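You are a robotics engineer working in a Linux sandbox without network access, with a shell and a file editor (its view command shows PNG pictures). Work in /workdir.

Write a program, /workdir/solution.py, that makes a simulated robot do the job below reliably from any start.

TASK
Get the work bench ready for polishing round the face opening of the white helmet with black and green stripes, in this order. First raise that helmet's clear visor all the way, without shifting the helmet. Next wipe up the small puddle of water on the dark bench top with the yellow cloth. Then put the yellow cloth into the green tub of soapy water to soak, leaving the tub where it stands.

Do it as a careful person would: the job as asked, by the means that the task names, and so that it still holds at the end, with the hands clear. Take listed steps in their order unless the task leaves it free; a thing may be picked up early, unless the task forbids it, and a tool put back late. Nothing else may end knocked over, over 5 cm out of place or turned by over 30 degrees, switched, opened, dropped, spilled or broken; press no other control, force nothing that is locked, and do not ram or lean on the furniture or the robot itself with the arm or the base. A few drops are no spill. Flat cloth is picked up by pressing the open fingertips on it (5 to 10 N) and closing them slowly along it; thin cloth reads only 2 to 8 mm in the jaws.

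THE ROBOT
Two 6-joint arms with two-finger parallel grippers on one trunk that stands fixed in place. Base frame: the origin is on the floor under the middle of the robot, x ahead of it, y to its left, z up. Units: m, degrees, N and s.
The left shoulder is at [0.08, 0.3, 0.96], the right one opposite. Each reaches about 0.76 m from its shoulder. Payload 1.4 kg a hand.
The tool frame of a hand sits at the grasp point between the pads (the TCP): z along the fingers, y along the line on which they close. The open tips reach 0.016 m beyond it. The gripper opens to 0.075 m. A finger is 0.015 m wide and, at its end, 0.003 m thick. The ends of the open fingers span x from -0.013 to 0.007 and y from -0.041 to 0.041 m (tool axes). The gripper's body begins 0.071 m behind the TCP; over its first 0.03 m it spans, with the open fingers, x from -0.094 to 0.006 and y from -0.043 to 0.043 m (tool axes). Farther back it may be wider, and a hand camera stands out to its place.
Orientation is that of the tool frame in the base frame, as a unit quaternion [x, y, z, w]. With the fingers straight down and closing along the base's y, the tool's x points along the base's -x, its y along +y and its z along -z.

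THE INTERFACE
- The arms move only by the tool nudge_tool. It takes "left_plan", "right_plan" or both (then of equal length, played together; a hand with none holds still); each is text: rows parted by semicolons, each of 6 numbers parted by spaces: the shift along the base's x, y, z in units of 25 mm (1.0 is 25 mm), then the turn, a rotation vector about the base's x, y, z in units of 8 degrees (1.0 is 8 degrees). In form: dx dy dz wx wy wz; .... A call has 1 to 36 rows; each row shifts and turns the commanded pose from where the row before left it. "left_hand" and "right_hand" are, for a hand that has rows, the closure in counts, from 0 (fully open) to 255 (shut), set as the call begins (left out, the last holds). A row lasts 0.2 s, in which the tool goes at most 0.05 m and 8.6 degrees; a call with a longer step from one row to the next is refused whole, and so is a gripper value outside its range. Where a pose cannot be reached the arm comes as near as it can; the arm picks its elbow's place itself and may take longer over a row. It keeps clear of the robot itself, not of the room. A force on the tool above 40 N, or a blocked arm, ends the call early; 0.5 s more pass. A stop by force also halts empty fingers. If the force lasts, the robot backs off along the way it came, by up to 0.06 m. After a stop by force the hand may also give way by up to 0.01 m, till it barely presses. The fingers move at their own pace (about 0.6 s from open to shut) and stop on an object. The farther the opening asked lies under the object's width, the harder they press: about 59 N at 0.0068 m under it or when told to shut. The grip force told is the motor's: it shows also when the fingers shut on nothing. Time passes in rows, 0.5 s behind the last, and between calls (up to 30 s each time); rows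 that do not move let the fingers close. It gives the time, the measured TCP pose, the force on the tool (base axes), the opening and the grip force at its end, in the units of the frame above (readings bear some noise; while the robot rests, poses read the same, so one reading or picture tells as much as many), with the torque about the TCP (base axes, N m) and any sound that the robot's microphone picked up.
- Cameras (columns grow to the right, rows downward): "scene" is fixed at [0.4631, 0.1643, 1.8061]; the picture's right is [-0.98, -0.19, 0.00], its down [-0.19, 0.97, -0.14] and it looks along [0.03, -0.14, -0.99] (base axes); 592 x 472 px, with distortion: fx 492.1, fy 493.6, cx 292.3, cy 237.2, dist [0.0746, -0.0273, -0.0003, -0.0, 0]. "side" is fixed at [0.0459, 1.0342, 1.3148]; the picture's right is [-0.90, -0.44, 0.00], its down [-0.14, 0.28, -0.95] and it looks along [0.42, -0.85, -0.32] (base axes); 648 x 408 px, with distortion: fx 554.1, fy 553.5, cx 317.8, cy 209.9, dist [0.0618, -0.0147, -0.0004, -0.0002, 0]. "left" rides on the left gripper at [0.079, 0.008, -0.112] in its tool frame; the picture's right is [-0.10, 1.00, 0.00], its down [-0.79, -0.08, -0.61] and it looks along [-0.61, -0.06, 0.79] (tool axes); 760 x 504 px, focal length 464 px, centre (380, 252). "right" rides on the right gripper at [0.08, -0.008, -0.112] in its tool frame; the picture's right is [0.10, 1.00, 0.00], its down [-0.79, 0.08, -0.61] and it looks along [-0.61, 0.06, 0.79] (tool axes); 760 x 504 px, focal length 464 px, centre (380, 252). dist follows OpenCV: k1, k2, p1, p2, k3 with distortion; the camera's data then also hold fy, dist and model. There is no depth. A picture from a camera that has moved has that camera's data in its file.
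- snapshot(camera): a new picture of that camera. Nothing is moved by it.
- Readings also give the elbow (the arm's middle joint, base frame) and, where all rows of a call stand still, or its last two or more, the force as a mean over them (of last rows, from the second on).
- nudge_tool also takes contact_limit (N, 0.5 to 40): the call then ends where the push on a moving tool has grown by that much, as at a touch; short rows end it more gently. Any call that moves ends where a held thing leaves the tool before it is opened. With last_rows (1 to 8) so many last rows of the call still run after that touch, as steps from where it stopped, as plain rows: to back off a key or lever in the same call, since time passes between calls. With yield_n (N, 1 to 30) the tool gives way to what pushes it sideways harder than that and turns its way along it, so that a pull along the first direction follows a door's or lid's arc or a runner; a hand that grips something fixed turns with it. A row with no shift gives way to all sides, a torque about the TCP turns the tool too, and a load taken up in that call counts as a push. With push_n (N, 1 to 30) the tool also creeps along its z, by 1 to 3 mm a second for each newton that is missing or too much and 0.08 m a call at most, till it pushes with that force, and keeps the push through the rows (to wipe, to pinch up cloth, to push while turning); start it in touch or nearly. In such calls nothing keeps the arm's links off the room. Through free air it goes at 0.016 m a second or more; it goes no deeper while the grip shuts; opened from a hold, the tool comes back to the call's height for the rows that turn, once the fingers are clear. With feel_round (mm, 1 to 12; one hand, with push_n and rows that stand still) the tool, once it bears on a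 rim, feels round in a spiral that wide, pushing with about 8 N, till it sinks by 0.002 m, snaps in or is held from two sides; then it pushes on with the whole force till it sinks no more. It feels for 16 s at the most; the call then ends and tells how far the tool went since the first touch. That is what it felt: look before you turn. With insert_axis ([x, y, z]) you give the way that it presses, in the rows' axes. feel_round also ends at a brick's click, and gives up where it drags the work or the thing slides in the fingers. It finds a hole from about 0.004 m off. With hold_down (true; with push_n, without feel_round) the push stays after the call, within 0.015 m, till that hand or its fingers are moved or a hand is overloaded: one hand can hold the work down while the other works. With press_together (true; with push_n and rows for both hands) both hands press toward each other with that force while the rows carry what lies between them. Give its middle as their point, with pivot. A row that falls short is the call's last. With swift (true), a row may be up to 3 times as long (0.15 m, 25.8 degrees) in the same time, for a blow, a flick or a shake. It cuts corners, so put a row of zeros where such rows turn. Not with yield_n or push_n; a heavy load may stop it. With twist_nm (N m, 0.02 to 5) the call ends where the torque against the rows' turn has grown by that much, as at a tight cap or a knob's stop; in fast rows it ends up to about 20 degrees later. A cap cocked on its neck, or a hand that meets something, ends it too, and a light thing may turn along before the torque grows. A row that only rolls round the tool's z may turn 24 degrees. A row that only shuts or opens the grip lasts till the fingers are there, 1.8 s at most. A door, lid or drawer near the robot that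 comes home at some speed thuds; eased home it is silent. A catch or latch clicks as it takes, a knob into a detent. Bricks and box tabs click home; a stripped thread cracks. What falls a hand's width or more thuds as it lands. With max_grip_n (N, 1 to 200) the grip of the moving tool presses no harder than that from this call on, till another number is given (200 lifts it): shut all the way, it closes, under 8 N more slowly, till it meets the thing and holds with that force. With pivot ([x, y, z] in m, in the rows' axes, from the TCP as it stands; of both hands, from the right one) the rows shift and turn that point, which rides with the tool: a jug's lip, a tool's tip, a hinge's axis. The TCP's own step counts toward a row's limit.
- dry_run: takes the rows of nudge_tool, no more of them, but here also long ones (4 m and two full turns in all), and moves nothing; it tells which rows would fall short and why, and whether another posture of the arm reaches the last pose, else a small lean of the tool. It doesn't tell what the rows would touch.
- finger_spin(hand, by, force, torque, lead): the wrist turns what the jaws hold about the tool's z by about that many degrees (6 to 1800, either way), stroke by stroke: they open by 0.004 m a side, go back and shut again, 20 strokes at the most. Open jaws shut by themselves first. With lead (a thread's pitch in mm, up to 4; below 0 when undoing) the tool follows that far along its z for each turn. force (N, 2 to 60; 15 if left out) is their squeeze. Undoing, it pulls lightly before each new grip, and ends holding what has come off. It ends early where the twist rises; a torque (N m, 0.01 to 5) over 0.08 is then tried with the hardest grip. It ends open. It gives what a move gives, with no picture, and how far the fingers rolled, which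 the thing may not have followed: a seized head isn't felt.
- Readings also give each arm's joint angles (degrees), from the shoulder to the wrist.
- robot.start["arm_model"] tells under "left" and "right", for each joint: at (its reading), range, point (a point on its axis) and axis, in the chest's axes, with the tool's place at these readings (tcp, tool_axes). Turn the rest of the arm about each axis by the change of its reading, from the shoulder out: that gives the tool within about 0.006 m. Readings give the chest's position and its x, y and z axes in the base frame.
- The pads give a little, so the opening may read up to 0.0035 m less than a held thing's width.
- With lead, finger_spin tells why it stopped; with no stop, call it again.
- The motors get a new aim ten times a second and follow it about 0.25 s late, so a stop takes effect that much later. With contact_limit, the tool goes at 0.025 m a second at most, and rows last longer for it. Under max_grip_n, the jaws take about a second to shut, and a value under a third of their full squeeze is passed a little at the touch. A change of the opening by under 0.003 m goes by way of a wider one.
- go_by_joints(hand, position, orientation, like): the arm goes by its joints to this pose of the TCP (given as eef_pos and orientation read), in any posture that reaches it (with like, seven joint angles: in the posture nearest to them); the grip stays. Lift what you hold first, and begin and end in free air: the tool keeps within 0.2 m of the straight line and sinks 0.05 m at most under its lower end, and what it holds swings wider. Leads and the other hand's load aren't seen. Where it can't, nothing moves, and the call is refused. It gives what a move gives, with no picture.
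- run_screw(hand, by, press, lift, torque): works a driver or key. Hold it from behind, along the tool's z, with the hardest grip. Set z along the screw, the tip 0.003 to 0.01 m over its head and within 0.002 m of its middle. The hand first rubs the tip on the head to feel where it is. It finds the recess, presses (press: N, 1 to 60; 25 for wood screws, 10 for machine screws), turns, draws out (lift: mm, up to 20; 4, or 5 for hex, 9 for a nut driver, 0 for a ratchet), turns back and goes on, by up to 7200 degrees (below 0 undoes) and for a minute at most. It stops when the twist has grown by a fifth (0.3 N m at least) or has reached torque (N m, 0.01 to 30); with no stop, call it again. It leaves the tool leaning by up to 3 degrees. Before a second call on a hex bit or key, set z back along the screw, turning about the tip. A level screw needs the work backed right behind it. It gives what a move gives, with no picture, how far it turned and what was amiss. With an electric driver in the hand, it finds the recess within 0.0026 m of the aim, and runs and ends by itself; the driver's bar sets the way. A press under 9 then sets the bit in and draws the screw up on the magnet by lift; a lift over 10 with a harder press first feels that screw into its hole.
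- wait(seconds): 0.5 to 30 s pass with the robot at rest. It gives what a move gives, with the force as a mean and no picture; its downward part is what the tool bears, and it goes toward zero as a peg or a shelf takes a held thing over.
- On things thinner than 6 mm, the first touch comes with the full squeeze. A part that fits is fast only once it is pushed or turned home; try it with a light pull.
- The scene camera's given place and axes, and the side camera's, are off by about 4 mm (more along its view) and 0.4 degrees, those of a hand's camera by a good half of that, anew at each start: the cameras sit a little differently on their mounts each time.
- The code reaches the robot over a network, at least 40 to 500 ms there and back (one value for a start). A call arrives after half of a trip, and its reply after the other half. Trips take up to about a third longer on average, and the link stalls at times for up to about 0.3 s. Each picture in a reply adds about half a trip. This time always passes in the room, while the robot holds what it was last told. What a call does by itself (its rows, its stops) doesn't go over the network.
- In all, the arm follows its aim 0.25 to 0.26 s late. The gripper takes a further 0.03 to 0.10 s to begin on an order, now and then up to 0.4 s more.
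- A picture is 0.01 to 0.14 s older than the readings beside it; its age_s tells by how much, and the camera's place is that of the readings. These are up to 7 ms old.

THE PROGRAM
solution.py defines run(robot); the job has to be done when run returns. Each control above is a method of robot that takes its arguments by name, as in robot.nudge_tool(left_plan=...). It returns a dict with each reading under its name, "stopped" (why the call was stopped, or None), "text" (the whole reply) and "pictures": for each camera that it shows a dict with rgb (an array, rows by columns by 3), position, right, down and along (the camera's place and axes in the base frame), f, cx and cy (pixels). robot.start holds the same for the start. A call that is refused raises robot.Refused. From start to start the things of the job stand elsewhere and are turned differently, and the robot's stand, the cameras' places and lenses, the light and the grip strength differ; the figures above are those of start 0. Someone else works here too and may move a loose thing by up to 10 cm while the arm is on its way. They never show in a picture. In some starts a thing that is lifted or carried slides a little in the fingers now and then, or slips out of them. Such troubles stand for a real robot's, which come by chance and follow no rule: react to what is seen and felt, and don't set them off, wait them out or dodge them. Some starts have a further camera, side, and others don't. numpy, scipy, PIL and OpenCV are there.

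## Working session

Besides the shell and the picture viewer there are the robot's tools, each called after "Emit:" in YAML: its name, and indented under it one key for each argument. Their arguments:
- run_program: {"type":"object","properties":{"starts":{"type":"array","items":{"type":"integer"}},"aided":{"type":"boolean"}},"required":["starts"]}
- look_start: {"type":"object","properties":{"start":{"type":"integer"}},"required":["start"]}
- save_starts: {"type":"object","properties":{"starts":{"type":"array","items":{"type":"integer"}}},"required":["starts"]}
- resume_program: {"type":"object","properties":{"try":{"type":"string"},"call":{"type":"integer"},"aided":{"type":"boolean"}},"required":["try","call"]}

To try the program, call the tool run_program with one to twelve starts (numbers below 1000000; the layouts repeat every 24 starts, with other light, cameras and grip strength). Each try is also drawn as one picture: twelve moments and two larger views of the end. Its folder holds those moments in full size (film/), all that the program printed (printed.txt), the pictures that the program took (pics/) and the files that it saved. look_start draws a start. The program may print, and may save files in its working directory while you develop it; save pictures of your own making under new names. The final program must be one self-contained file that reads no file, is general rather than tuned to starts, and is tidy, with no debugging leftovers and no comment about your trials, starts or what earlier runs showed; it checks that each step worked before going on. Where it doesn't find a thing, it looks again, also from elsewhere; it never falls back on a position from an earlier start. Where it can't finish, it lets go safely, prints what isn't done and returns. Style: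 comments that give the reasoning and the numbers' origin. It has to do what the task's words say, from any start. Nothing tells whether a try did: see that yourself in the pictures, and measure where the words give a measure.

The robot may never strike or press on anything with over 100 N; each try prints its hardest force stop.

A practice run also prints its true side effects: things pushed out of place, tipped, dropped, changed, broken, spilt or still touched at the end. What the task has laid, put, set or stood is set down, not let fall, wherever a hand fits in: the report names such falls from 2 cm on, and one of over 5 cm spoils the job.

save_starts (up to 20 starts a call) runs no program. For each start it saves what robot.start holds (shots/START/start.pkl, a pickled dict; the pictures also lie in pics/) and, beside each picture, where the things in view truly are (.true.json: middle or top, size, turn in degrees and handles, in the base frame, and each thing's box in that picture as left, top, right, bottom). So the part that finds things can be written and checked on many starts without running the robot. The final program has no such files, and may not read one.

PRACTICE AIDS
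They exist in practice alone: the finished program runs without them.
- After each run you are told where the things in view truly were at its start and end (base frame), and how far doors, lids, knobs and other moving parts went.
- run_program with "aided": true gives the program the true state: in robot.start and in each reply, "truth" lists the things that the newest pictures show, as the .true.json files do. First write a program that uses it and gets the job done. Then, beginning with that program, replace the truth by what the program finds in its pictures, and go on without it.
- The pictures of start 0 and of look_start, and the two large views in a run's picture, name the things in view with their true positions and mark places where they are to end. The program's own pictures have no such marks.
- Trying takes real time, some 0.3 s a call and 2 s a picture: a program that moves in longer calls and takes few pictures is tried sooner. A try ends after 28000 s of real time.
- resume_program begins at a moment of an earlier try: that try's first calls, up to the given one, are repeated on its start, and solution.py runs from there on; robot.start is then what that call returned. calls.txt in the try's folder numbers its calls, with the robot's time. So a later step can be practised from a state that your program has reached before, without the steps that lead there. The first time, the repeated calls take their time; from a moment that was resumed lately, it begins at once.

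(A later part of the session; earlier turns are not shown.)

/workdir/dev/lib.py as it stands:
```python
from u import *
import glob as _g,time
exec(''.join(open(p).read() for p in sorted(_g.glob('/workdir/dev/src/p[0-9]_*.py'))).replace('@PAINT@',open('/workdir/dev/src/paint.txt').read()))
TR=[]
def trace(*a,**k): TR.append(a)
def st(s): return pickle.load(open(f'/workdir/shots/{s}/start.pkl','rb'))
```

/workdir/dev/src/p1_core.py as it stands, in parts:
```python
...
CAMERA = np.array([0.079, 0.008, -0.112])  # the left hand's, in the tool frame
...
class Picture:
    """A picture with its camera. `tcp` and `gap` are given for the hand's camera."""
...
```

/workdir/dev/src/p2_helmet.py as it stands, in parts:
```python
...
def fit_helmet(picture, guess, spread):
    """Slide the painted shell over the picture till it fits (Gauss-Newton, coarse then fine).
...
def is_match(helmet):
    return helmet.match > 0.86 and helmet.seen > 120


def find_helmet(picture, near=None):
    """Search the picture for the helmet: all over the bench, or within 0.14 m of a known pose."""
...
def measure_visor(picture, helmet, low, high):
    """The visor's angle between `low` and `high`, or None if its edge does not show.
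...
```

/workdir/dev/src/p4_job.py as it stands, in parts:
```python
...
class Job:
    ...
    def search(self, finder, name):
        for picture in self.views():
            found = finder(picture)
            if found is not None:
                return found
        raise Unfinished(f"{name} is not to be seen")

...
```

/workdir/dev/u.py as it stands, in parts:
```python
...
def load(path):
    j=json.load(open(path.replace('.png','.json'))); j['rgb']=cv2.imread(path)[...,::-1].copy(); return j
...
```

Emit:
run_program:
  starts: [48,49,50,51,53,54,63,67,68,69]

```text
start 48: the program ran to its end; ended at 200 s after 101 calls; force stops 0; side effects: none; picture: runs/027_start48/film.png
truly, at the start (base frame, m): white helmet visor middle [0.794, 0.165, 0.887], turned to 19.8 degrees (shut 0.0, open 75.0); yellow polishing cloth middle [0.513, 0.293, 0.753]; green tub middle [0.475, -0.095, 0.814], turned -67.0 degrees; grey helmet visor middle [0.638, 0.543, 0.86], turned to -0.0 degrees (shut 0.0, open 75.0); orange applicator sponge middle [0.662, 0.108, 0.762]; paper cup middle [0.747, 0.349, 0.781], turned -68.0 degrees; grey buffing cloth middle [0.717, -0.154, 0.759]; chin strap ring middle [0.701, 0.495, 0.755], turned -90.0 degrees; tissue scrap middle [0.774, 0.392, 0.754]; black and yellow helmet middle [0.478, -0.409, 0.483], turned 180.0 degrees; grey helmet middle [0.638, 0.629, 0.879], turned 0.0 degrees; matt black helmet middle [0.67, -0.627, 0.764], turned 0.0 degrees; black and yellow helmet visor middle [0.478, -0.315, 0.453], turned to -0.0 degrees (shut 0.0, open 75.0)
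truly, at the end (base frame, m): white helmet visor middle [0.849, 0.162, 0.971], turned to 74.6 degrees (shut 0.0, open 75.0); yellow polishing cloth middle [0.479, -0.111, 0.782]; green tub middle [0.475, -0.095, 0.814], turned -67.0 degrees; grey helmet visor middle [0.638, 0.543, 0.86], turned to -0.0 degrees (shut 0.0, open 75.0); grey helmet middle [0.638, 0.629, 0.879], turned 0.0 degrees
truly, parts that move: white helmet visor turns from 0 (shut) to 75 (open) degrees: 19.8 at the start, 19.8 to 74.6 on the way, 74.6 at the end; grey helmet visor turns from 0 (shut) to 75 (open) degrees: -0 at the start, -0 to -0 on the way, -0 at the end; black and yellow helmet visor turns from 0 (shut) to 75 (open) degrees: -0 at the start, -0 to -0 on the way, -0 at the end; spray button slides from 0 (shut) to 5 (open) mm: -0 at the start, -0 to -0 on the way, -0 at the end; white helmet left vent slider slides from 0 (shut) to 9 (open) mm: -0 at the start, -0 to -0 on the way, -0 at the end
All done.

start 49: the program ran to its end; ended at 185 s after 99 calls; force stops 0; side effects: none; picture: runs/027_start49/film.png
truly, at the start (base frame, m): white helmet visor middle [0.48, 0.642, 0.887], turned to 19.8 degrees (shut 0.0, open 75.0); yellow polishing cloth middle [0.191, 0.535, 0.753]; green tub middle [0.305, 0.107, 0.814], turned 94.0 degrees; paper cup middle [0.317, 0.74, 0.781], turned -23.0 degrees; grey helmet visor middle [0.103, 0.8, 0.86], turned to -0.0 degrees (shut 0.0, open 75.0); chin strap ring middle [0.181, 0.811, 0.755], turned -45.0 degrees; tissue scrap middle [0.305, 0.789, 0.754]; orange applicator sponge middle [0.427, 0.509, 0.762]; grey helmet middle [0.042, 0.86, 0.879], turned 45.0 degrees; grey work mat middle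 [0.508, 0.731, 0.751]; red helmet chin strap middle [0.211, 0.962, 0.761]; white helmet middle [0.56, 0.716, 0.881], turned -47.0 degrees; red helmet visor middle [0.268, 1.044, 0.935], turned to 39.6 degrees (shut 0.0, open 75.0)
truly, at the end (base frame, m): white helmet visor middle [0.521, 0.68, 0.971], turned to 75.0 degrees (shut 0.0, open 75.0); yellow polishing cloth middle [0.298, 0.099, 0.77]; green tub middle [0.305, 0.107, 0.814], turned 94.0 degrees; orange applicator sponge middle [0.427, 0.509, 0.762]; paper cup middle [0.317, 0.74, 0.781], turned -23.0 degrees; grey buffing cloth middle [0.651, 0.363, 0.759]; yellow glue pack middle [0.724, 0.451, 0.881], turned -43.0 degrees; white helmet middle [0.56, 0.716, 0.881], turned -48.0 degrees; white helmet left vent slider middle [0.636, 0.703, 0.996], slid to -0.0 (shut 0.0, open 0.009)
truly, parts that move: white helmet visor turns from 0 (shut) to 75 (open) degrees: 19.8 at the start, 19.8 to 75 on the way, 75 at the end; grey helmet visor turns from 0 (shut) to 75 (open) degrees: -0 at the start, -0 to -0 on the way, -0 at the end; red helmet visor turns from 0 (shut) to 75 (open) degrees: 39.6 at the start, 39.6 to 39.6 on the way, 39.6 at the end; white helmet left vent slider slides from 0 (shut) to 9 (open) mm: -0 at the start, -0 to -0 on the way, -0 at the end; spray button slides from 0 (shut) to 5 (open) mm: -0 at the start, -0 to -0 on the way, -0 at the end; white helmet right vent slider slides from 0 (shut) to 9 (open) mm: -0 at the start, -0 to -0 on the way, -0 at the end
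All done.

start 50: the program ran to its end; ended at 205 s after 97 calls; force stops 0; side effects: none; picture: runs/027_start50/film.png
truly, at the start (base frame, m): white helmet visor middle [0.794, 0.115, 0.887], turned to 19.8 degrees (shut 0.0, open 75.0); yellow polishing cloth middle [0.513, 0.243, 0.753]; green tub middle [0.391, -0.137, 0.814], turned 153.0 degrees; grey helmet visor middle [0.638, 0.493, 0.86], turned to -0.0 degrees (shut 0.0, open 75.0); grey buffing cloth middle [0.717, -0.204, 0.759]; chin strap ring middle [0.701, 0.445, 0.755], turned -90.0 degrees; paper cup middle [0.747, 0.299, 0.781], turned -68.0 degrees; orange applicator sponge middle [0.662, 0.058, 0.762]; grey helmet middle [0.638, 0.579, 0.879], turned 0.0 degrees; black and yellow helmet middle [0.478, -0.459, 0.483], turned 180.0 degrees; yellow glue pack middle [0.831, -0.192, 0.881], turned -88.0 degrees; black and yellow helmet visor middle [0.478, -0.365, 0.453], turned to -0.0 degrees (shut 0.0, open 75.0)
truly, at the end (base frame, m): white helmet visor middle [0.849, 0.112, 0.971], turned to 74.6 degrees (shut 0.0, open 75.0); yellow polishing cloth middle [0.393, -0.13, 0.773]; green tub middle [0.391, -0.137, 0.814], turned 153.0 degrees; grey helmet visor middle [0.638, 0.493, 0.86], turned to -0.0 degrees (shut 0.0, open 75.0); grey helmet middle [0.638, 0.579, 0.879], turned 0.0 degrees
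truly, parts that move: white helmet visor turns from 0 (shut) to 75 (open) degrees: 19.8 at the start, 19.8 to 74.6 on the way, 74.6 at the end; grey helmet visor turns from 0 (shut) to 75 (open) degrees: -0 at the start, -0 to -0 on the way, -0 at the end; black and yellow helmet visor turns from 0 (shut) to 75 (open) degrees: -0 at the start, -0 to -0 on the way, -0 at the end; white helmet right vent slider slides from 0 (shut) to 9 (open) mm: -0 at the start, -0 to -0 on the way, -0 at the end; white helmet left vent slider slides from 0 (shut) to 9 (open) mm: -0 at the start, -0 to -0 on the way, 0 at the end; spray button slides from 0 (shut) to 5 (open) mm: -0 at the start, -0 to -0 on the way, -0 at the end
All done.

start 51: the program ran to its end; ended at 184 s after 100 calls; force stops 0; side effects: none; picture: runs/027_start51/film.png
truly, at the start (base frame, m): white helmet visor middle [0.794, 0.115, 0.887], turned to 19.8 degrees (shut 0.0, open 75.0); yellow polishing cloth middle [0.513, 0.243, 0.753]; green tub middle [0.439, -0.077, 0.814], turned -173.0 degrees; grey helmet visor middle [0.638, 0.493, 0.86], turned to -0.0 degrees (shut 0.0, open 75.0); grey buffing cloth middle [0.717, -0.204, 0.759]; paper cup middle [0.747, 0.299, 0.781], turned -68.0 degrees; chin strap ring middle [0.701, 0.445, 0.755], turned -90.0 degrees; orange applicator sponge middle [0.662, 0.058, 0.762]; grey helmet middle [0.638, 0.579, 0.879], turned 0.0 degrees; black and yellow helmet middle [0.478, -0.459, 0.483], turned 180.0 degrees; yellow glue pack middle [0.831, -0.192, 0.881], turned -88.0 degrees; black and yellow helmet visor middle [0.478, -0.365, 0.453], turned to -0.0 degrees (shut 0.0, open 75.0)
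truly, at the end (base frame, m): white helmet visor middle [0.849, 0.112, 0.971], turned to 74.9 degrees (shut 0.0, open 75.0); yellow polishing cloth middle [0.434, -0.066, 0.769]; green tub middle [0.439, -0.077, 0.814], turned -173.0 degrees; grey helmet visor middle [0.638, 0.493, 0.86], turned to -0.0 degrees (shut 0.0, open 75.0); grey helmet middle [0.638, 0.579, 0.879], turned 0.0 degrees
truly, parts that move: white helmet visor turns from 0 (shut) to 75 (open) degrees: 19.8 at the start, 19.8 to 74.9 on the way, 74.9 at the end; grey helmet visor turns from 0 (shut) to 75 (open) degrees: -0 at the start, -0 to -0 on the way, -0 at the end; black and yellow helmet visor turns from 0 (shut) to 75 (open) degrees: -0 at the start, -0 to -0 on the way, -0 at the end; white helmet left vent slider slides from 0 (shut) to 9 (open) mm: -0 at the start, -0 to -0 on the way, -0 at the end; spray button slides from 0 (shut) to 5 (open) mm: -0 at the start, -0 to -0 on the way, -0 at the end
All done.

start 53: the program ran to its end; ended at 191 s after 100 calls; force stops 0; side effects: none; picture: runs/027_start53/film.png
truly, at the start (base frame, m): white helmet visor middle [0.794, 0.115, 0.887], turned to 19.8 degrees (shut 0.0, open 75.0); yellow polishing cloth middle [0.513, 0.243, 0.753]; green tub middle [0.326, -0.114, 0.814], turned -134.0 degrees; grey helmet visor middle [0.638, 0.493, 0.86], turned to -0.0 degrees (shut 0.0, open 75.0); grey buffing cloth middle [0.717, -0.204, 0.759]; paper cup middle [0.747, 0.299, 0.781], turned -68.0 degrees; orange applicator sponge middle [0.662, 0.058, 0.762]; grey helmet middle [0.638, 0.579, 0.879], turned 0.0 degrees; black and yellow helmet middle [0.478, -0.459, 0.483], turned 180.0 degrees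; yellow glue pack middle [0.831, -0.192, 0.881], turned -88.0 degrees; black and yellow helmet visor middle [0.478, -0.365, 0.453], turned to -0.0 degrees (shut 0.0, open 75.0)
truly, at the end (base frame, m): white helmet visor middle [0.849, 0.112, 0.971], turned to 75.0 degrees (shut 0.0, open 75.0); yellow polishing cloth middle [0.335, -0.117, 0.773]; green tub middle [0.326, -0.114, 0.814], turned -134.0 degrees; grey helmet visor middle [0.638, 0.493, 0.86], turned to -0.0 degrees (shut 0.0, open 75.0); grey helmet middle [0.638, 0.579, 0.879], turned 0.0 degrees
truly, parts that move: white helmet visor turns from 0 (shut) to 75 (open) degrees: 19.8 at the start, 19.8 to 75 on the way, 75 at the end; grey helmet visor turns from 0 (shut) to 75 (open) degrees: -0 at the start, -0 to -0 on the way, -0 at the end; black and yellow helmet visor turns from 0 (shut) to 75 (open) degrees: -0 at the start, -0 to -0 on the way, -0 at the end; spray button slides from 0 (shut) to 5 (open) mm: -0 at the start, -0 to -0 on the way, -0 at the end; white helmet left vent slider slides from 0 (shut) to 9 (open) mm: -0 at the start, -0 to -0 on the way, 0 at the end; white helmet right vent slider slides from 0 (shut) to 9 (open) mm: -0 at the start, -0 to -0 on the way, -0 at the end
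All done.

start 54: the program ran to its end; ended at 186 s after 103 calls; force stops 0; side effects: none; picture: runs/027_start54/film.png
truly, at the start (base frame, m): white helmet visor middle [0.48, 0.642, 0.887], turned to 19.8 degrees (shut 0.0, open 75.0); yellow polishing cloth middle [0.191, 0.535, 0.753]; green tub middle [0.388, 0.083, 0.814], turned -154.0 degrees; grey helmet visor middle [0.103, 0.8, 0.86], turned to -0.0 degrees (shut 0.0, open 75.0); paper cup middle [0.317, 0.74, 0.781], turned -23.0 degrees; chin strap ring middle [0.181, 0.811, 0.755], turned -45.0 degrees; tissue scrap middle [0.305, 0.789, 0.754]; grey helmet middle [0.042, 0.86, 0.879], turned 45.0 degrees; orange applicator sponge middle [0.427, 0.509, 0.762]; red helmet chin strap middle [0.211, 0.962, 0.761]; grey work mat middle [0.508, 0.731, 0.751]; white helmet middle [0.56, 0.716, 0.881], turned -47.0 degrees; red helmet visor middle [0.268, 1.044, 0.935], turned to 39.6 degrees (shut 0.0, open 75.0)
truly, at the end (base frame, m): white helmet visor middle [0.521, 0.68, 0.971], turned to 75.0 degrees (shut 0.0, open 75.0); yellow polishing cloth middle [0.377, 0.089, 0.778]; green tub middle [0.388, 0.083, 0.814], turned -154.0 degrees; orange applicator sponge middle [0.427, 0.509, 0.762]; paper cup middle [0.317, 0.74, 0.781], turned -23.0 degrees; white helmet middle [0.56, 0.716, 0.881], turned -48.0 degrees; yellow glue pack middle [0.724, 0.451, 0.881], turned -43.0 degrees; grey buffing cloth middle [0.651, 0.363, 0.759]
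truly, parts that move: white helmet visor turns from 0 (shut) to 75 (open) degrees: 19.8 at the start, 19.8 to 75 on the way, 75 at the end; grey helmet visor turns from 0 (shut) to 75 (open) degrees: -0 at the start, -0 to -0 on the way, -0 at the end; red helmet visor turns from 0 (shut) to 75 (open) degrees: 39.6 at the start, 39.6 to 39.6 on the way, 39.6 at the end; spray button slides from 0 (shut) to 5 (open) mm: -0 at the start, -0 to -0 on the way, -0 at the end; white helmet right vent slider slides from 0 (shut) to 9 (open) mm: -0 at the start, -0 to -0 on the way, 0 at the end; black and yellow helmet visor turns from 0 (shut) to 75 (open) degrees: -0 at the start, -0 to -0 on the way, -0 at the end
All done.

start 63: the program ran to its end; ended at 192 s after 108 calls; force stops 0; side effects: none; picture: runs/027_start63/film.png
truly, at the start (base frame, m): white helmet visor middle [0.794, 0.115, 0.887], turned to 19.8 degrees (shut 0.0, open 75.0); yellow polishing cloth middle [0.513, 0.243, 0.753]; green tub middle [0.378, -0.109, 0.814], turned 98.0 degrees; grey helmet visor middle [0.638, 0.493, 0.86], turned to -0.0 degrees (shut 0.0, open 75.0); grey buffing cloth middle [0.717, -0.204, 0.759]; paper cup middle [0.747, 0.299, 0.781], turned -68.0 degrees; chin strap ring middle [0.701, 0.445, 0.755], turned -90.0 degrees; orange applicator sponge middle [0.662, 0.058, 0.762]; grey helmet middle [0.638, 0.579, 0.879], turned 0.0 degrees; tissue scrap middle [0.774, 0.342, 0.754]; black and yellow helmet middle [0.478, -0.459, 0.483], turned 180.0 degrees; yellow glue pack middle [0.831, -0.192, 0.881], turned -88.0 degrees; black and yellow helmet visor middle [0.478, -0.365, 0.453], turned to -0.0 degrees (shut 0.0, open 75.0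)
truly, at the end (base frame, m): white helmet visor middle [0.846, 0.112, 0.969], turned to 73.2 degrees (shut 0.0, open 75.0); yellow polishing cloth middle [0.374, -0.102, 0.774]; green tub middle [0.378, -0.109, 0.814], turned 98.0 degrees; grey helmet visor middle [0.638, 0.493, 0.86], turned to -0.0 degrees (shut 0.0, open 75.0); grey helmet middle [0.638, 0.579, 0.879], turned 0.0 degrees
truly, parts that move: white helmet visor turns from 0 (shut) to 75 (open) degrees: 19.8 at the start, 19.8 to 73.2 on the way, 73.2 at the end; grey helmet visor turns from 0 (shut) to 75 (open) degrees: -0 at the start, -0 to -0 on the way, -0 at the end; black and yellow helmet visor turns from 0 (shut) to 75 (open) degrees: -0 at the start, -0 to -0 on the way, -0 at the end; white helmet left vent slider slides from 0 (shut) to 9 (open) mm: -0 at the start, -0 to -0 on the way, -0 at the end; spray button slides from 0 (shut) to 5 (open) mm: -0 at the start, -0 to -0 on the way, -0 at the end
All done.

start 67: the program ran to its end; ended at 184 s after 97 calls; force stops 0; side effects: none; picture: runs/027_start67/film.png
truly, at the start (base frame, m): white helmet visor middle [0.794, 0.115, 0.887], turned to 19.8 degrees (shut 0.0, open 75.0); yellow polishing cloth middle [0.513, 0.243, 0.753]; green tub middle [0.315, -0.135, 0.814], turned -128.0 degrees; grey helmet visor middle [0.638, 0.493, 0.86], turned to -0.0 degrees (shut 0.0, open 75.0); grey buffing cloth middle [0.717, -0.204, 0.759]; chin strap ring middle [0.701, 0.445, 0.755], turned -90.0 degrees; paper cup middle [0.747, 0.299, 0.781], turned -68.0 degrees; orange applicator sponge middle [0.662, 0.058, 0.762]; grey helmet middle [0.638, 0.579, 0.879], turned 0.0 degrees; black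 and yellow helmet middle [0.478, -0.459, 0.483], turned 180.0 degrees; yellow glue pack middle [0.831, -0.192, 0.881], turned -88.0 degrees; black and yellow helmet visor middle [0.478, -0.365, 0.453], turned to -0.0 degrees (shut 0.0, open 75.0)
truly, at the end (base frame, m): white helmet visor middle [0.849, 0.112, 0.971], turned to 75.0 degrees (shut 0.0, open 75.0); yellow polishing cloth middle [0.322, -0.137, 0.774]; green tub middle [0.315, -0.135, 0.814], turned -128.0 degrees; grey helmet visor middle [0.638, 0.493, 0.86], turned to -0.0 degrees (shut 0.0, open 75.0); grey helmet middle [0.638, 0.579, 0.879], turned 0.0 degrees
truly, parts that move: white helmet visor turns from 0 (shut) to 75 (open) degrees: 19.8 at the start, 19.8 to 75 on the way, 75 at the end; grey helmet visor turns from 0 (shut) to 75 (open) degrees: -0 at the start, -0 to -0 on the way, -0 at the end; black and yellow helmet visor turns from 0 (shut) to 75 (open) degrees: -0 at the start, -0 to -0 on the way, -0 at the end; white helmet left vent slider slides from 0 (shut) to 9 (open) mm: -0 at the start, -0 to -0 on the way, -0 at the end; spray button slides from 0 (shut) to 5 (open) mm: -0 at the start, -0 to -0 on the way, -0 at the end
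All done.

start 68: the program ran to its end; ended at 191 s after 102 calls; force stops 0; side effects: none; picture: runs/027_start68/film.png
truly, at the start (base frame, m): white helmet visor middle [0.794, 0.065, 0.887], turned to 19.8 degrees (shut 0.0, open 75.0); yellow polishing cloth middle [0.513, 0.193, 0.753]; green tub middle [0.338, -0.115, 0.814], turned 0.0 degrees; grey helmet visor middle [0.638, 0.443, 0.86], turned to -0.0 degrees (shut 0.0, open 75.0); grey helmet middle [0.638, 0.529, 0.879], turned 0.0 degrees; grey buffing cloth middle [0.717, -0.254, 0.759]; chin strap ring middle [0.701, 0.395, 0.755], turned -90.0 degrees; paper cup middle [0.747, 0.249, 0.781], turned -68.0 degrees; grey helmet right vent slider middle [0.584, 0.631, 0.957], slid to -0.0 (shut 0.0, open 0.009); tissue scrap middle [0.774, 0.292, 0.754]; orange applicator sponge middle [0.662, 0.008, 0.762]; yellow glue pack middle [0.831, -0.242, 0.881], turned -88.0 degrees; grey helmet left vent slider middle [0.692, 0.631, 0.957], slid to -0.0 (shut 0.0, open 0.009)
truly, at the end (base frame, m): white helmet visor middle [0.848, 0.062, 0.97], turned to 74.3 degrees (shut 0.0, open 75.0); yellow polishing cloth middle [0.349, -0.126, 0.776]; green tub middle [0.338, -0.115, 0.814], turned 0.0 degrees; grey helmet right vent slider middle [0.584, 0.631, 0.957], slid to -0.0 (shut 0.0, open 0.009); grey helmet visor middle [0.638, 0.443, 0.86], turned to -0.0 degrees (shut 0.0, open 75.0); grey helmet middle [0.638, 0.529, 0.879], turned 0.0 degrees; grey helmet left vent slider middle [0.692, 0.631, 0.957], slid to -0.0 (shut 0.0, open 0.009)
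truly, parts that move: white helmet visor turns from 0 (shut) to 75 (open) degrees: 19.8 at the start, 19.8 to 74.3 on the way, 74.3 at the end; grey helmet visor turns from 0 (shut) to 75 (open) degrees: -0 at the start, -0 to -0 on the way, -0 at the end; grey helmet right vent slider slides from 0 (shut) to 9 (open) mm: -0 at the start, -0 to -0 on the way, -0 at the end; grey helmet left vent slider slides from 0 (shut) to 9 (open) mm: -0 at the start, -0 to -0 on the way, -0 at the end; white helmet right vent slider slides from 0 (shut) to 9 (open) mm: -0 at the start, -0 to -0 on the way, -0 at the end; white helmet left vent slider slides from 0 (shut) to 9 (open) mm: -0 at the start, -0 to -0 on the way, -0 at the end; spray button slides from 0 (shut) to 5 (open) mm: -0 at the start, -0 to -0 on the way, -0 at the end
All done.

start 69: the program ran to its end; ended at 183 s after 101 calls; force stops 0; side effects: none; picture: runs/027_start69/film.png
truly, at the start (base frame, m): white helmet visor middle [0.794, 0.065, 0.887], turned to 19.8 degrees (shut 0.0, open 75.0); yellow polishing cloth middle [0.513, 0.193, 0.753]; green tub middle [0.423, -0.129, 0.814], turned 106.0 degrees; grey helmet visor middle [0.638, 0.443, 0.86], turned to -0.0 degrees (shut 0.0, open 75.0); grey helmet middle [0.638, 0.529, 0.879], turned 0.0 degrees; chin strap ring middle [0.701, 0.395, 0.755], turned -90.0 degrees; grey buffing cloth middle [0.717, -0.254, 0.759]; paper cup middle [0.747, 0.249, 0.781], turned -68.0 degrees; grey helmet right vent slider middle [0.584, 0.631, 0.957], slid to -0.0 (shut 0.0, open 0.009); orange applicator sponge middle [0.662, 0.008, 0.762]; yellow glue pack middle [0.831, -0.242, 0.881], turned -88.0 degrees
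truly, at the end (base frame, m): white helmet visor middle [0.849, 0.062, 0.971], turned to 75.0 degrees (shut 0.0, open 75.0); yellow polishing cloth middle [0.435, -0.135, 0.781]; green tub middle [0.423, -0.129, 0.814], turned 106.0 degrees; grey helmet right vent slider middle [0.584, 0.631, 0.957], slid to -0.0 (shut 0.0, open 0.009); grey helmet visor middle [0.638, 0.443, 0.86], turned to -0.0 degrees (shut 0.0, open 75.0); grey helmet middle [0.638, 0.529, 0.879], turned 0.0 degrees
truly, parts that move: white helmet visor turns from 0 (shut) to 75 (open) degrees: 19.8 at the start, 19.8 to 75 on the way, 75 at the end; grey helmet visor turns from 0 (shut) to 75 (open) degrees: -0 at the start, -0 to -0 on the way, -0 at the end; grey helmet right vent slider slides from 0 (shut) to 9 (open) mm: -0 at the start, -0 to -0 on the way, -0 at the end; spray button slides from 0 (shut) to 5 (open) mm: -0 at the start, -0 to -0 on the way, -0 at the end; white helmet left vent slider slides from 0 (shut) to 9 (open) mm: -0 at the start, -0 to -0 on the way, -0 at the end
All done.
```

```bash
cd /workdir/dev; ls /workdir/runs/027_start63/pics | grep png | tr '\n' ' '; cat /workdir/runs/027_start63/pics/$(ls /workdir/runs/027_start63/pics | grep left.json | sed -n 5p); echo; head -50 /workdir/runs/027_start63/calls.txt | cut -c1-160; cat insp.py; cat mont.py; cat u.py
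```

```text
000_left.png 000_right.png 000_scene.png 000_side.png 005_scene.png 006_scene.png 007_scene.png 008_scene.png 010_left.png 013_left.png 015_left.png 019_left.png 021_left.png 023_left.png 026_left.png 028_left.png 030_left.png 032_left.png 035_left.png 037_left.png 039_left.png 041_left.png 044_left.png 046_left.png 048_left.png 051_left.png 053_left.png 055_left.png 060_left.png 063_left.png 066_left.png 081_scene.png 115_left.png 118_left.png 120_left.png 127_left.png 131_scene.png 132_side.png {"position": [0.6173, 0.0607, 0.8201], "right": [-0.2941, 0.1749, -0.9396], "down": [-0.3456, 0.8971, 0.2752], "along": [0.8911, 0.4058, -0.2034], "f": 463.7, "cx": 380.0, "cy": 252.0, "age_s": 0.108}
1 1.3 s nudge_tool
2 2.5 s nudge_tool
3 5.8 s nudge_tool
4 5.9 s snapshot
5 7.2 s snapshot
6 8.6 s snapshot
7 8.9 s snapshot
8 12.7 s nudge_tool
9 12.8 s snapshot
10 18.6 s nudge_tool
11 18.7 s snapshot
12 22.1 s nudge_tool
13 22.2 s snapshot
14 24.6 s nudge_tool
15 25.8 s nudge_tool
16 25.9 s snapshot
17 27.1 s nudge_tool
18 27.2 s snapshot
19 28.4 s nudge_tool
20 28.5 s snapshot
21 29.7 s nudge_tool
22 29.8 s snapshot
23 31.0 s nudge_tool
24 31.1 s snapshot
25 32.7 s nudge_tool
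26 32.8 s snapshot
27 34.4 s nudge_tool
28 34.5 s snapshot
29 36.0 s nudge_tool
30 36.1 s snapshot
31 37.7 s nudge_tool
32 37.8 s snapshot
33 39.3 s nudge_tool
34 39.4 s snapshot
35 41.0 s nudge_tool
36 41.1 s snapshot
37 42.5 s nudge_tool
38 42.6 s snapshot
39 43.8 s nudge_tool
40 43.9 s snapshot
41 45.1 s nudge_tool
42 45.2 s snapshot
43 46.3 s nudge_tool
44 46.5 s snapshot
45 47.6 s nudge_tool
46 47.7 s snapshot
47 48.8 s nudge_tool
48 49.0 s snapshot
49 50.6 s nudge_tool
50 52.0 s nudge_tool
# rectified crops of every water look of the given runs
import sys,glob,json,re,cv2,numpy as np
from lib import *
from PIL import Image
rows=[]
for d in sorted(sum((glob.glob('/workdir/runs/%s_*'%a) for a in sys.argv[1:]),[]),key=lambda d:(d[:18],int(d.split('start')[1]))):
    L=open(d+'/log.txt').read().split('\n'); files=sorted(glob.glob(d+'/pics/*_left.png'))[1:]; k=-1; tiles=[]
    for l in L:
        if l.startswith('picture left'): k+=1
        if l.startswith('water ['):
            place=np.array(re.findall(r'\[(.*?)\]',l)[0].split(),float)
            data=json.load(open(files[k][:-4]+'.json')); data['rgb']=np.array(Image.open(files[k]).convert('RGB'))
            p=Picture(data); v,_,_=p.from_above(place,0.065,0.00055); g=np.log(v.mean(2).clip(0)+8); g=g-cv2.GaussianBlur(np.minimum(g,np.median(g)+0.5),(0,0),45)
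            t=cv2.cvtColor(np.clip(128+g*330,0,255).astype(np.uint8),cv2.COLOR_GRAY2BGR); cv2.putText(t,d.split('/')[-1][4:]+' '+files[k][-12:-9]+' '+(l.split()[-1] if l.count('[')>1 else '-'),(2,12),0,0.42,(0,0,255),1); tiles.append(t)
    rows+=tiles
n=7
while len(rows)%n: rows.append(rows[0]*0)
cv2.imwrite('z.png',np.vstack([np.hstack(rows[i:i+n]) for i in range(0,len(rows),n)]))
import sys,cv2,numpy as np
# mont.py out cols width files...
out,cols,w=sys.argv[1],int(sys.argv[2]),int(sys.argv[3]); ims=[]
for f in sys.argv[4:]:
    im=cv2.imread(f); h=int(w*504/760); k=min(w/im.shape[1],h/im.shape[0]); im=cv2.resize(im,None,fx=k,fy=k,interpolation=cv2.INTER_AREA if k<1 else cv2.INTER_CUBIC)
    c=np.zeros((h,w,3),np.uint8); c[:im.shape[0],:im.shape[1]]=im[:h,:w]
    p=f.split('/'); cv2.putText(c,(p[1] if len(p)>2 else '')+' '+p[-1][:-4],(4,16),0,0.5,(0,0,255),1); ims.append(c)
while len(ims)%cols: ims.append(ims[0]*0)
cv2.imwrite(out,np.vstack([np.hstack(ims[i:i+cols]) for i in range(0,len(ims),cols)]))
import cv2,numpy as np,json,glob,os,pickle,sys
from scipy.spatial.transform import Rotation as Rot
np.set_printoptions(precision=4,suppress=True,linewidth=160)
def load(path):
    j=json.load(open(path.replace('.png','.json'))); j['rgb']=cv2.imread(path)[...,::-1].copy(); return j
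class Cam:
    def __init__(s,j):
        s.rgb=j['rgb']; s.p=np.array(j['position'],float)
        s.R=Rot.from_matrix(np.array([j['right'],j['down'],j['along']]).T).as_matrix()
        s.K=np.array([[j['f'],0,j['cx']],[0,j.get('fy',j['f']),j['cy']],[0,0,1.]]); s.d=np.array(j.get('dist',np.zeros(5)),float)
    def proj(s,P):
        c=(np.asarray(P,float)-s.p)@s.R; x=c[...,:2]/c[...,2:]; r=(x**2).sum(-1,keepdims=True)
        x=x*(1+s.d[0]*r+s.d[1]*r*r)
        return x*[s.K[0,0],s.K[1,1]]+s.K[:2,2]
    def ray(s,uv):
        x=cv2.undistortPoints(np.asarray(uv,float).reshape(-1,1,2),s.K,s.d).reshape(-1,2)
        return np.c_[x,np.ones(len(x))]@s.R.T
    def onz(s,uv,z):
        r=s.ray(uv); return s.p+r*((z-s.p[2])/r[:,2])[:,None]
def things(s):
    T={}
    for f in glob.glob(f'/workdir/shots/{s}/pics/*.true.json'):
        for t in json.load(open(f))['things']: T[t['name']]=t
    return T
def hframe(s):
    v=things(s)['white helmet visor']; o=np.array(v['pivot'])
    yaw=180-2.3 if v['axis'][1]>0.9 else 180+42.7
    return o,Rot.from_euler('z',yaw,degrees=True).as_matrix()
def starts(): return sorted(int(x) for x in os.listdir('/workdir/shots') if os.path.exists(f'/workdir/shots/{x}/start.pkl'))
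def shot(s,c): return Cam(load(f'/workdir/shots/{s}/pics/000_{c}.png'))
def zoom(cam,c,half,n=600,gamma=0.7):
    z=(np.array(c)-cam.p)@cam.R[:,2]; u,v=cam.proj(c); k=n/(2*half*cam.K[0,0]/z)
    M=np.array([[k,0,n/2-k*u],[0,k,n/2-k*v]])
    o=cv2.warpAffine(cam.rgb[...,::-1],M,(n,n),flags=cv2.INTER_CUBIC)
    return (255*(o/255.)**gamma).astype(np.uint8),(lambda P: cam.proj(P)*k+M[:,2])
def poly(im,uv,col,closed=False,th=1): cv2.polylines(im,[np.round(np.asarray(uv)*16).astype(np.int32)],closed,col,th,cv2.LINE_AA,4)
def dots(im,uv,col,r=1.5):
    for p in np.asarray(uv).reshape(-1,2):
        if np.all(np.abs(p)<1e4): cv2.circle(im,tuple(np.round(p*16).astype(int)),int(r*16),col,-1,cv2.LINE_AA,4)
def tile(ims,cols):
    ims=list(ims)
    while len(ims)%cols: ims.append(ims[0]*0)
    return np.vstack([np.hstack(ims[i:i+cols]) for i in range(0,len(ims),cols)])
```

```bash
cd /workdir/dev; cat > t22.py <<'EOF'
# replay the visor measurements of a run from its pictures
import lib
from lib import *
def hand_picture(f,gap=0):
    d=load(f); p=Picture(d)
    Rc=np.array([[-0.10,1.0,0],[-0.79,-0.08,-0.61],[-0.61,-0.06,0.79]]).T; Rc=Rotation.from_matrix(Rc).as_matrix()
    R=p.axes@Rc.T
    return Picture(d,p.origin-R@CAMERA,gap),R
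if __name__=='__main__':
  for run in sys.argv[1:]:
    d='/workdir/runs/'+run; fs=sorted(glob.glob(d+'/pics/*_left.png'))[2:]
    h=find_helmet(Picture(load(sorted(glob.glob(d+'/pics/*_scene.png'))[1]))); print(run,'scene',h.state)
    a=None
    for i,f in enumerate(fs):
        p,R=hand_picture(f)
        g=fit_helmet(p,h,[.005]*3+[.7,1.2,1.2,1.2]) if i else None
        if g is None or not is_match(g): g=find_helmet(p,h)
        if g is None: break
        h=g; a=measure_visor(p,h,-2 if a is None else a-8,min(79,(a or 70)+14))
        print(f[-12:-9],p.tcp.round(4),'tilt %.0f'%np.degrees(np.arccos(-R[2,2])),h.state,round(h.match,3),h.seen,a and round(a,1))
EOF
python t22.py 027_start63; cd ..; python dev/mont.py dev/z.png 2 760 runs/027_start63/pics/0{48,53,55,60}_left.png
```

```text
027_start63 scene [  0.8915   0.1074   0.8713 177.867    0.       0.       0.    ]
013 [0.5531 0.1447 0.9548] tilt 72 [  0.9241   0.1093   0.8487 178.0421   1.6344   6.3773   0.8793] 0.919 460 20.1
015 [0.6603 0.1318 0.8012] tilt 71 [  0.9217   0.109    0.8468 177.9886   1.1764   5.872    0.6325] 0.944 280 19.9
019 [0.7415 0.1113 0.7908] tilt 71 [  0.9232   0.1064   0.8483 178.0871   1.3486   6.0749   0.451 ] 0.949 166 19.6
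021 [0.739  0.1115 0.7922] tilt 70 [  0.9232   0.1061   0.8491 178.1115   1.3373   6.0551   0.4999] 0.949 171 19.6
023 [0.7379 0.112  0.7931] tilt 69 [  0.9231   0.1062   0.8496 178.1121   1.2845   6.036    0.5673] 0.949 170 19.7
026 [0.7365 0.1126 0.7962] tilt 68 [  0.923    0.1068   0.8498 178.1076   1.1825   6.0467   0.6698] 0.948 177 20.5
028 [0.7355 0.1127 0.8011] tilt 68 [  0.9237   0.1073   0.8504 178.0705   1.0281   6.0417   0.6641] 0.95 194 21.6
030 [0.7324 0.1134 0.8288] tilt 68 [  0.923    0.1074   0.8492 178.0846   1.0962   5.8726   0.7561] 0.95 260 29.5
032 [0.7327 0.1136 0.8571] tilt 69 [  0.9242   0.1083   0.8498 178.1072   1.6199   6.1368   0.9972] 0.927 269 36.9
035 [0.734  0.1138 0.8746] tilt 70 [  0.9249   0.1083   0.85   178.1919   1.5159   6.4633   1.2632] 0.912 261 41.5
037 [0.7406 0.1138 0.9014] tilt 70 [  0.9255   0.11     0.8494 178.0586   2.0589   6.3009   1.1604] 0.898 271 49.6
039 [0.7522 0.1119 0.926 ] tilt 72 [  0.9272   0.1099   0.8488 178.1149   1.9347   6.2933   1.3065] 0.936 297 57.5
041 [0.7646 0.1105 0.9541] tilt 73 [  0.929    0.1106   0.8481 177.9855   1.7224   5.9064   1.0383] 0.913 337 66.0
044 [0.7744 0.1094 0.9782] tilt 75 [  0.9305   0.1109   0.8483 177.9331   1.9843   6.099    0.8418] 0.936 378 73.2
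046 [0.7756 0.1091 0.979 ] tilt 76 [  0.9315   0.1106   0.8488 177.9319   1.9647   6.1481   0.7729] 0.936 378 73.3
048 [0.7759 0.1091 0.9793] tilt 76 [  0.9317   0.1106   0.849  177.931    1.9489   6.1975   0.7532] 0.936 378 73.3
051 [0.7764 0.1092 0.9799] tilt 75 [  0.932    0.1108   0.8491 177.9384   1.9966   6.1307   0.765 ] 0.936 379 73.5
053 [0.7763 0.1092 0.9801] tilt 75 [  0.9317   0.1108   0.8492 177.9488   2.0072   6.0613   0.7723] 0.935 381 73.6
055 [0.7767 0.109  0.9802] tilt 75 [  0.932    0.1106   0.849  177.9741   2.0444   6.0558   0.7677] 0.935 380 73.6
060 [0.7059 0.1284 0.9737] tilt 79 [  0.9287   0.1107   0.8469 178.0681   1.785    6.0758   1.0676] 0.934 400 74.6
```

View /workdir/dev/z.png

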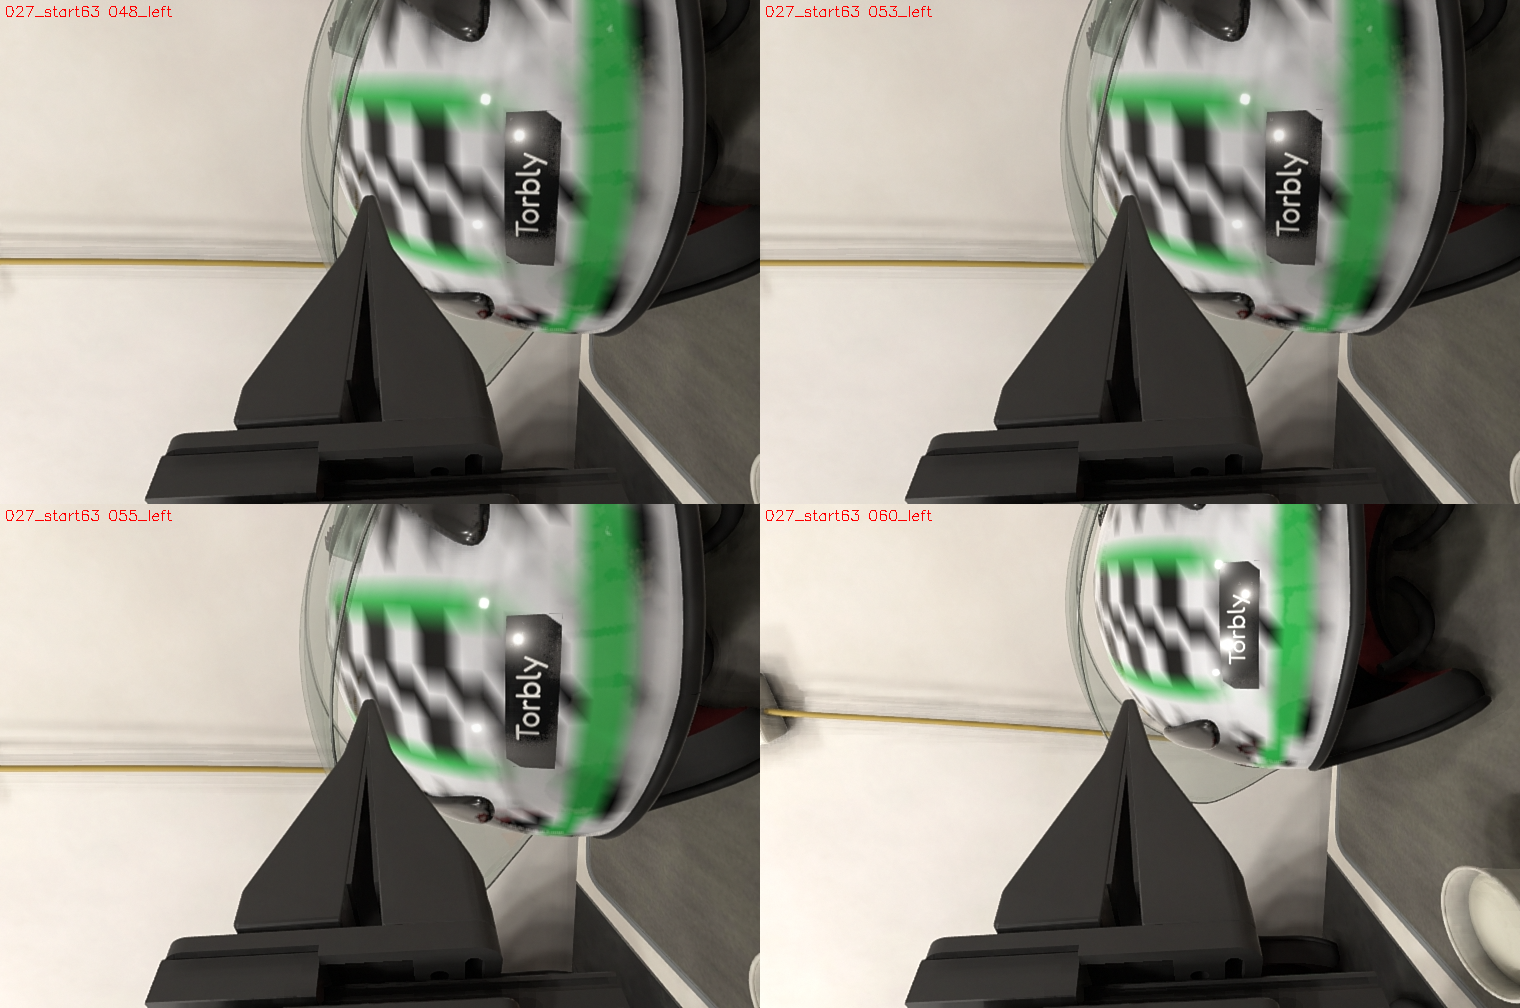

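```bash
cd /workdir/dev; cat > vs2.py <<'EOF'
import sys,re,glob,numpy as np
for d in sorted(sum((glob.glob('/workdir/runs/%s_*'%a) for a in sys.argv[1:]),[]),key=lambda d:(d[:18],int(d.split('start')[1]))):
    try: L=open(d+'/log.txt').read().split('\n')
    except: continue
    t=None; out=[]; last=None
    for l in L:
        if l.startswith('picture left'):
            m=re.search(r"white', ([\d.]+)",l); t=m and m.group(1); p=np.array(re.findall(r'\[(.*?)\]',l)[0].split(),float)
        elif l.startswith('lift '):
            lag=re.search(r'lag \[(.*)\]',l).group(1).split()
            if float(l.split()[1])>70: out.append('%s/%s(%d,%+.1f)'%(l.split()[1],t,float(lag[2])*1000,0 if last is None else 1000*(p-last)[2]))
            last=p
        elif l.startswith('visor after'): out.append('| %s/%s'%(l.split()[2],t))
    if out: print(d.split('/')[-1].replace('start',''),' '.join(out[-8:]))
EOF
python vs2.py 012 013 014 015 016 020 021 022 023 024
```

```text
012_2 71.2/70.8(18,+6.7) 73.7/73.1(17,+5.9) 74.8/74.0(16,+3.1) 75.8/75.0(16,+2.6) | 76.2/75.0
012_3 70.2/69.8(14,+41.8) 71.8/71.3(16,+4.0) 74.1/73.4(14,+5.4) 75.5/74.6(13,+3.5) | 76.2/74.6
012_5 72.5/72.2(9,+7.4) 74.2/73.8(8,+4.1) 75.4/74.8(8,+2.8) | 76.2/74.9
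012_6 71.7/71.2(16,+8.7) 72.9/72.5(16,+4.0) 74.1/73.7(16,+3.1) 75.2/74.7(15,+2.7) | 76.0/74.9
012_7 72.9/72.5(12,+30.4) 73.2/72.7(15,+0.4) 73.9/73.4(16,+2.8) 75.1/74.5(16,+2.3) 75.6/75.0(17,+1.8) | 76.3/75.0
012_8 74.1/73.4(11,+28.6) 74.6/73.8(12,+1.1) 75.7/75.0(11,+3.5) | 76.6/75.0
015_3 71.5/71.0(20,+8.3) 75.2/74.4(13,+10.7) | 76.0/74.5
015_6 71.5/71.1(17,+9.5) 73.1/72.7(16,+5.2) 74.3/73.9(15,+2.9) 75.5/75.0(15,+2.9) | 76.1/75.0
015_8 73.4/72.8(12,+31.7) 73.8/73.2(14,+0.7) 74.0/73.4(17,+1.2) | 74.9/73.5
015_13 71.7/71.4(22,+9.2) 74.4/74.2(17,+9.2) 75.4/75.0(16,+3.7) | 75.9/75.0
015_14 73.8/73.3(9,+27.6) 75.0/74.4(9,+2.9) 75.7/75.0(9,+2.1) | 76.2/75.0
015_18 72.7/72.4(18,+13.8) 73.8/73.4(18,+3.3) 75.5/75.0(15,+5.4) | 75.9/75.0
016_24 70.9/70.4(16,+8.6) 72.9/72.5(16,+5.0) 74.4/73.7(16,+3.1) 75.7/74.9(15,+3.6) | 76.3/74.9
016_25 72.9/72.6(17,+10.0) 74.1/73.8(16,+3.7) 75.2/74.8(15,+3.1) 75.5/75.0(17,+0.7) | 75.7/75.0
016_26 71.6/71.3(15,+7.3) 73.1/72.6(16,+3.3) 74.5/73.9(15,+3.5) 75.6/74.8(15,+2.6) | 76.2/74.9
016_27 75.1/74.4(5,+39.2) 75.7/75.0(6,+1.9) | 76.2/75.0
016_29 70.2/70.0(13,+43.7) 72.0/71.6(15,+4.5) 74.0/73.6(13,+5.0) 75.2/74.7(13,+3.3) 75.5/75.0(14,+1.0) | 76.1/75.0
016_30 71.7/71.2(15,+7.4) 72.8/72.7(15,+3.4) 74.6/74.1(14,+4.3) 75.5/75.0(13,+2.7) | 76.1/75.0
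016_31 72.3/72.0(14,+25.3) 72.6/72.3(17,+0.7) 73.5/73.2(17,+3.2) 74.5/74.1(17,+2.4) 75.6/75.0(18,+2.4) | 76.3/75.0
016_32 73.8/73.3(13,+26.3) 74.1/73.5(15,+0.1) 74.3/73.7(18,+0.9) 74.4/73.8(22,+0.4) 74.5/73.9(25,+0.3) | 76.0/74.4
016_34 73.9/73.5(13,+28.6) 74.5/74.0(13,+1.7) 75.7/75.0(12,+3.5) | 76.3/75.0
016_36 71.9/71.5(13,+4.8) 73.5/73.1(13,+4.1) 74.4/73.9(13,+2.2) 75.6/75.0(13,+2.8) | 76.2/75.0
016_37 73.1/72.7(18,+13.0) 74.1/73.8(17,+3.5) 75.0/74.6(17,+2.2) 75.4/75.0(18,+1.4) | 75.8/75.0
016_42 70.9/70.6(26,+7.8) 74.1/73.8(21,+10.3) 75.5/75.0(19,+4.2) | 75.9/75.0
020_24 71.2/70.8(15,+10.3) 73.1/72.6(16,+4.4) 74.5/73.8(15,+3.2) 75.5/74.8(15,+2.6) | 76.3/74.8
020_25 72.7/72.4(16,+11.3) 73.9/73.6(15,+3.7) 75.1/74.7(14,+2.9) 75.5/75.0(16,+1.0) | 75.7/75.0
020_27 71.0/70.6(16,+12.8) 74.1/73.3(12,+9.0) 75.4/74.6(12,+2.5) | 76.1/74.6
020_34 73.9/73.5(11,+28.8) 74.6/74.1(12,+1.4) 75.7/75.0(12,+2.7) | 76.3/75.0
020_37 72.8/72.5(19,+11.3) 74.4/74.1(16,+5.8) 75.2/74.8(16,+2.2) 75.4/75.0(18,+0.8) | 75.9/75.0
020_42 72.0/71.5(22,+10.4) 72.8/72.4(22,+2.9) 75.5/75.0(17,+8.3) | 75.9/75.0
021_27 70.5/70.1(20,+5.3) 73.6/72.9(18,+7.4) 75.3/74.5(16,+4.6) 75.9/75.0(16,+2.2) | 76.5/75.0
021_34 73.2/72.8(14,+25.0) 73.8/73.3(15,+1.0) 75.3/74.7(14,+3.8) 75.7/75.0(15,+1.3) | 76.3/75.0
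021_35 71.1/70.7(7,+44.3) 72.4/71.9(8,+3.9) 73.9/73.2(7,+3.2) 75.8/75.0(5,+5.0) | 76.4/75.0
021_38 70.3/69.8(8,+46.0) 71.7/71.3(10,+3.9) 74.2/73.5(8,+6.3) 75.1/74.4(8,+2.1) 75.8/75.0(9,+2.0) | 76.2/75.0
021_66 73.0/72.7(16,+12.9) 74.3/73.8(16,+2.9) 75.6/75.0(14,+4.7) | 76.0/75.0
021_5003 74.5/73.9(7,+28.1) 75.6/74.9(7,+2.4) | 76.3/74.9
021_77777 71.8/71.6(9,+7.5) 73.7/73.5(8,+4.8) 74.9/74.6(8,+2.9) 75.4/75.0(8,+1.6) | 75.9/75.0
021_654321 70.3/70.1(8,+40.2) 72.4/72.1(8,+5.8) 74.2/73.7(7,+4.1) 75.5/74.9(6,+3.1) | 76.2/74.9
022_25 70.5/70.2(18,+15.8) 73.7/73.4(14,+9.9) 74.5/74.2(14,+2.0) 75.4/75.0(15,+2.2) | 75.8/75.0
022_27 72.1/71.6(15,+5.8) 73.5/72.8(14,+4.4) 74.9/74.1(14,+3.2) 75.9/75.0(13,+3.2) | 76.6/75.0
022_34 75.1/74.6(7,+33.0) 75.7/75.0(9,+1.0) | 76.3/75.0
022_44 70.8/69.8(20,+9.4) 72.8/71.7(20,+5.3) 74.3/73.1(19,+3.9) 75.9/74.6(16,+4.9) | 76.5/74.7
022_66 70.1/69.8(19,+17.0) 74.7/74.3(10,+14.7) 75.5/74.9(12,+1.2) | 76.1/75.0
022_77777 72.2/72.0(9,+10.8) 73.7/73.5(8,+3.7) 74.5/74.2(9,+2.2) 75.4/75.0(9,+2.0) | 75.7/75.0
023_0 | 70.2/69.4 70.7/70.0(19,+22.4) 70.7/70.0(26,+0.1) 70.8/70.1(32,+1.0) 70.9/70.2(38,+1.0) 74.2/73.5(31,+14.2) 75.8/75.0(25,+9.3) | 76.4/75.0
023_1 | 64.7/64.2 72.0/71.6(20,+6.4) 73.9/73.4(18,+5.8) 75.6/75.0(15,+4.8) | 75.9/75.0
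023_2 70.8/70.4(11,+42.6) 72.4/72.0(12,+3.9) 74.5/73.8(9,+5.7) 75.8/75.0(9,+2.7) | 76.4/75.0
023_3 72.1/71.5(18,+7.2) 73.7/73.0(17,+4.4) 75.0/74.1(17,+2.9) 76.0/75.0(16,+2.6) | 76.6/75.0
023_5 71.1/70.6(17,+8.4) 73.6/73.2(15,+6.6) 74.7/74.2(15,+2.5) 75.6/75.0(15,+2.2) | 76.0/75.0
023_15 71.7/71.2(18,+7.4) 73.2/72.6(18,+4.6) 73.7/73.1(19,+1.6) 74.9/74.1(19,+2.5) 75.0/74.2(20,+1.7) 75.0/74.2(23,+0.5) 75.1/74.2(27,+0.1) | 75.6/74.3
024_9 70.2/70.0(9,+45.3) 72.2/71.9(10,+4.6) 74.0/73.7(9,+4.9) 75.2/74.8(9,+2.6) 75.5/75.0(11,+0.6) | 76.1/75.0
024_11 72.1/71.5(12,+7.2) 73.8/73.1(12,+4.2) 75.4/74.5(10,+4.0) | 76.0/74.5
024_17 | 20.1/19.8 71.1/71.0(9,+31.5) 72.6/72.4(10,+4.0) 74.8/74.4(7,+5.6) 75.4/75.0(8,+1.1) | 75.8/75.0
024_19 71.6/71.2(18,+7.7) 73.4/73.0(17,+4.8) 75.0/74.5(16,+3.6) 75.5/75.0(17,+1.8) | 76.0/75.0
```

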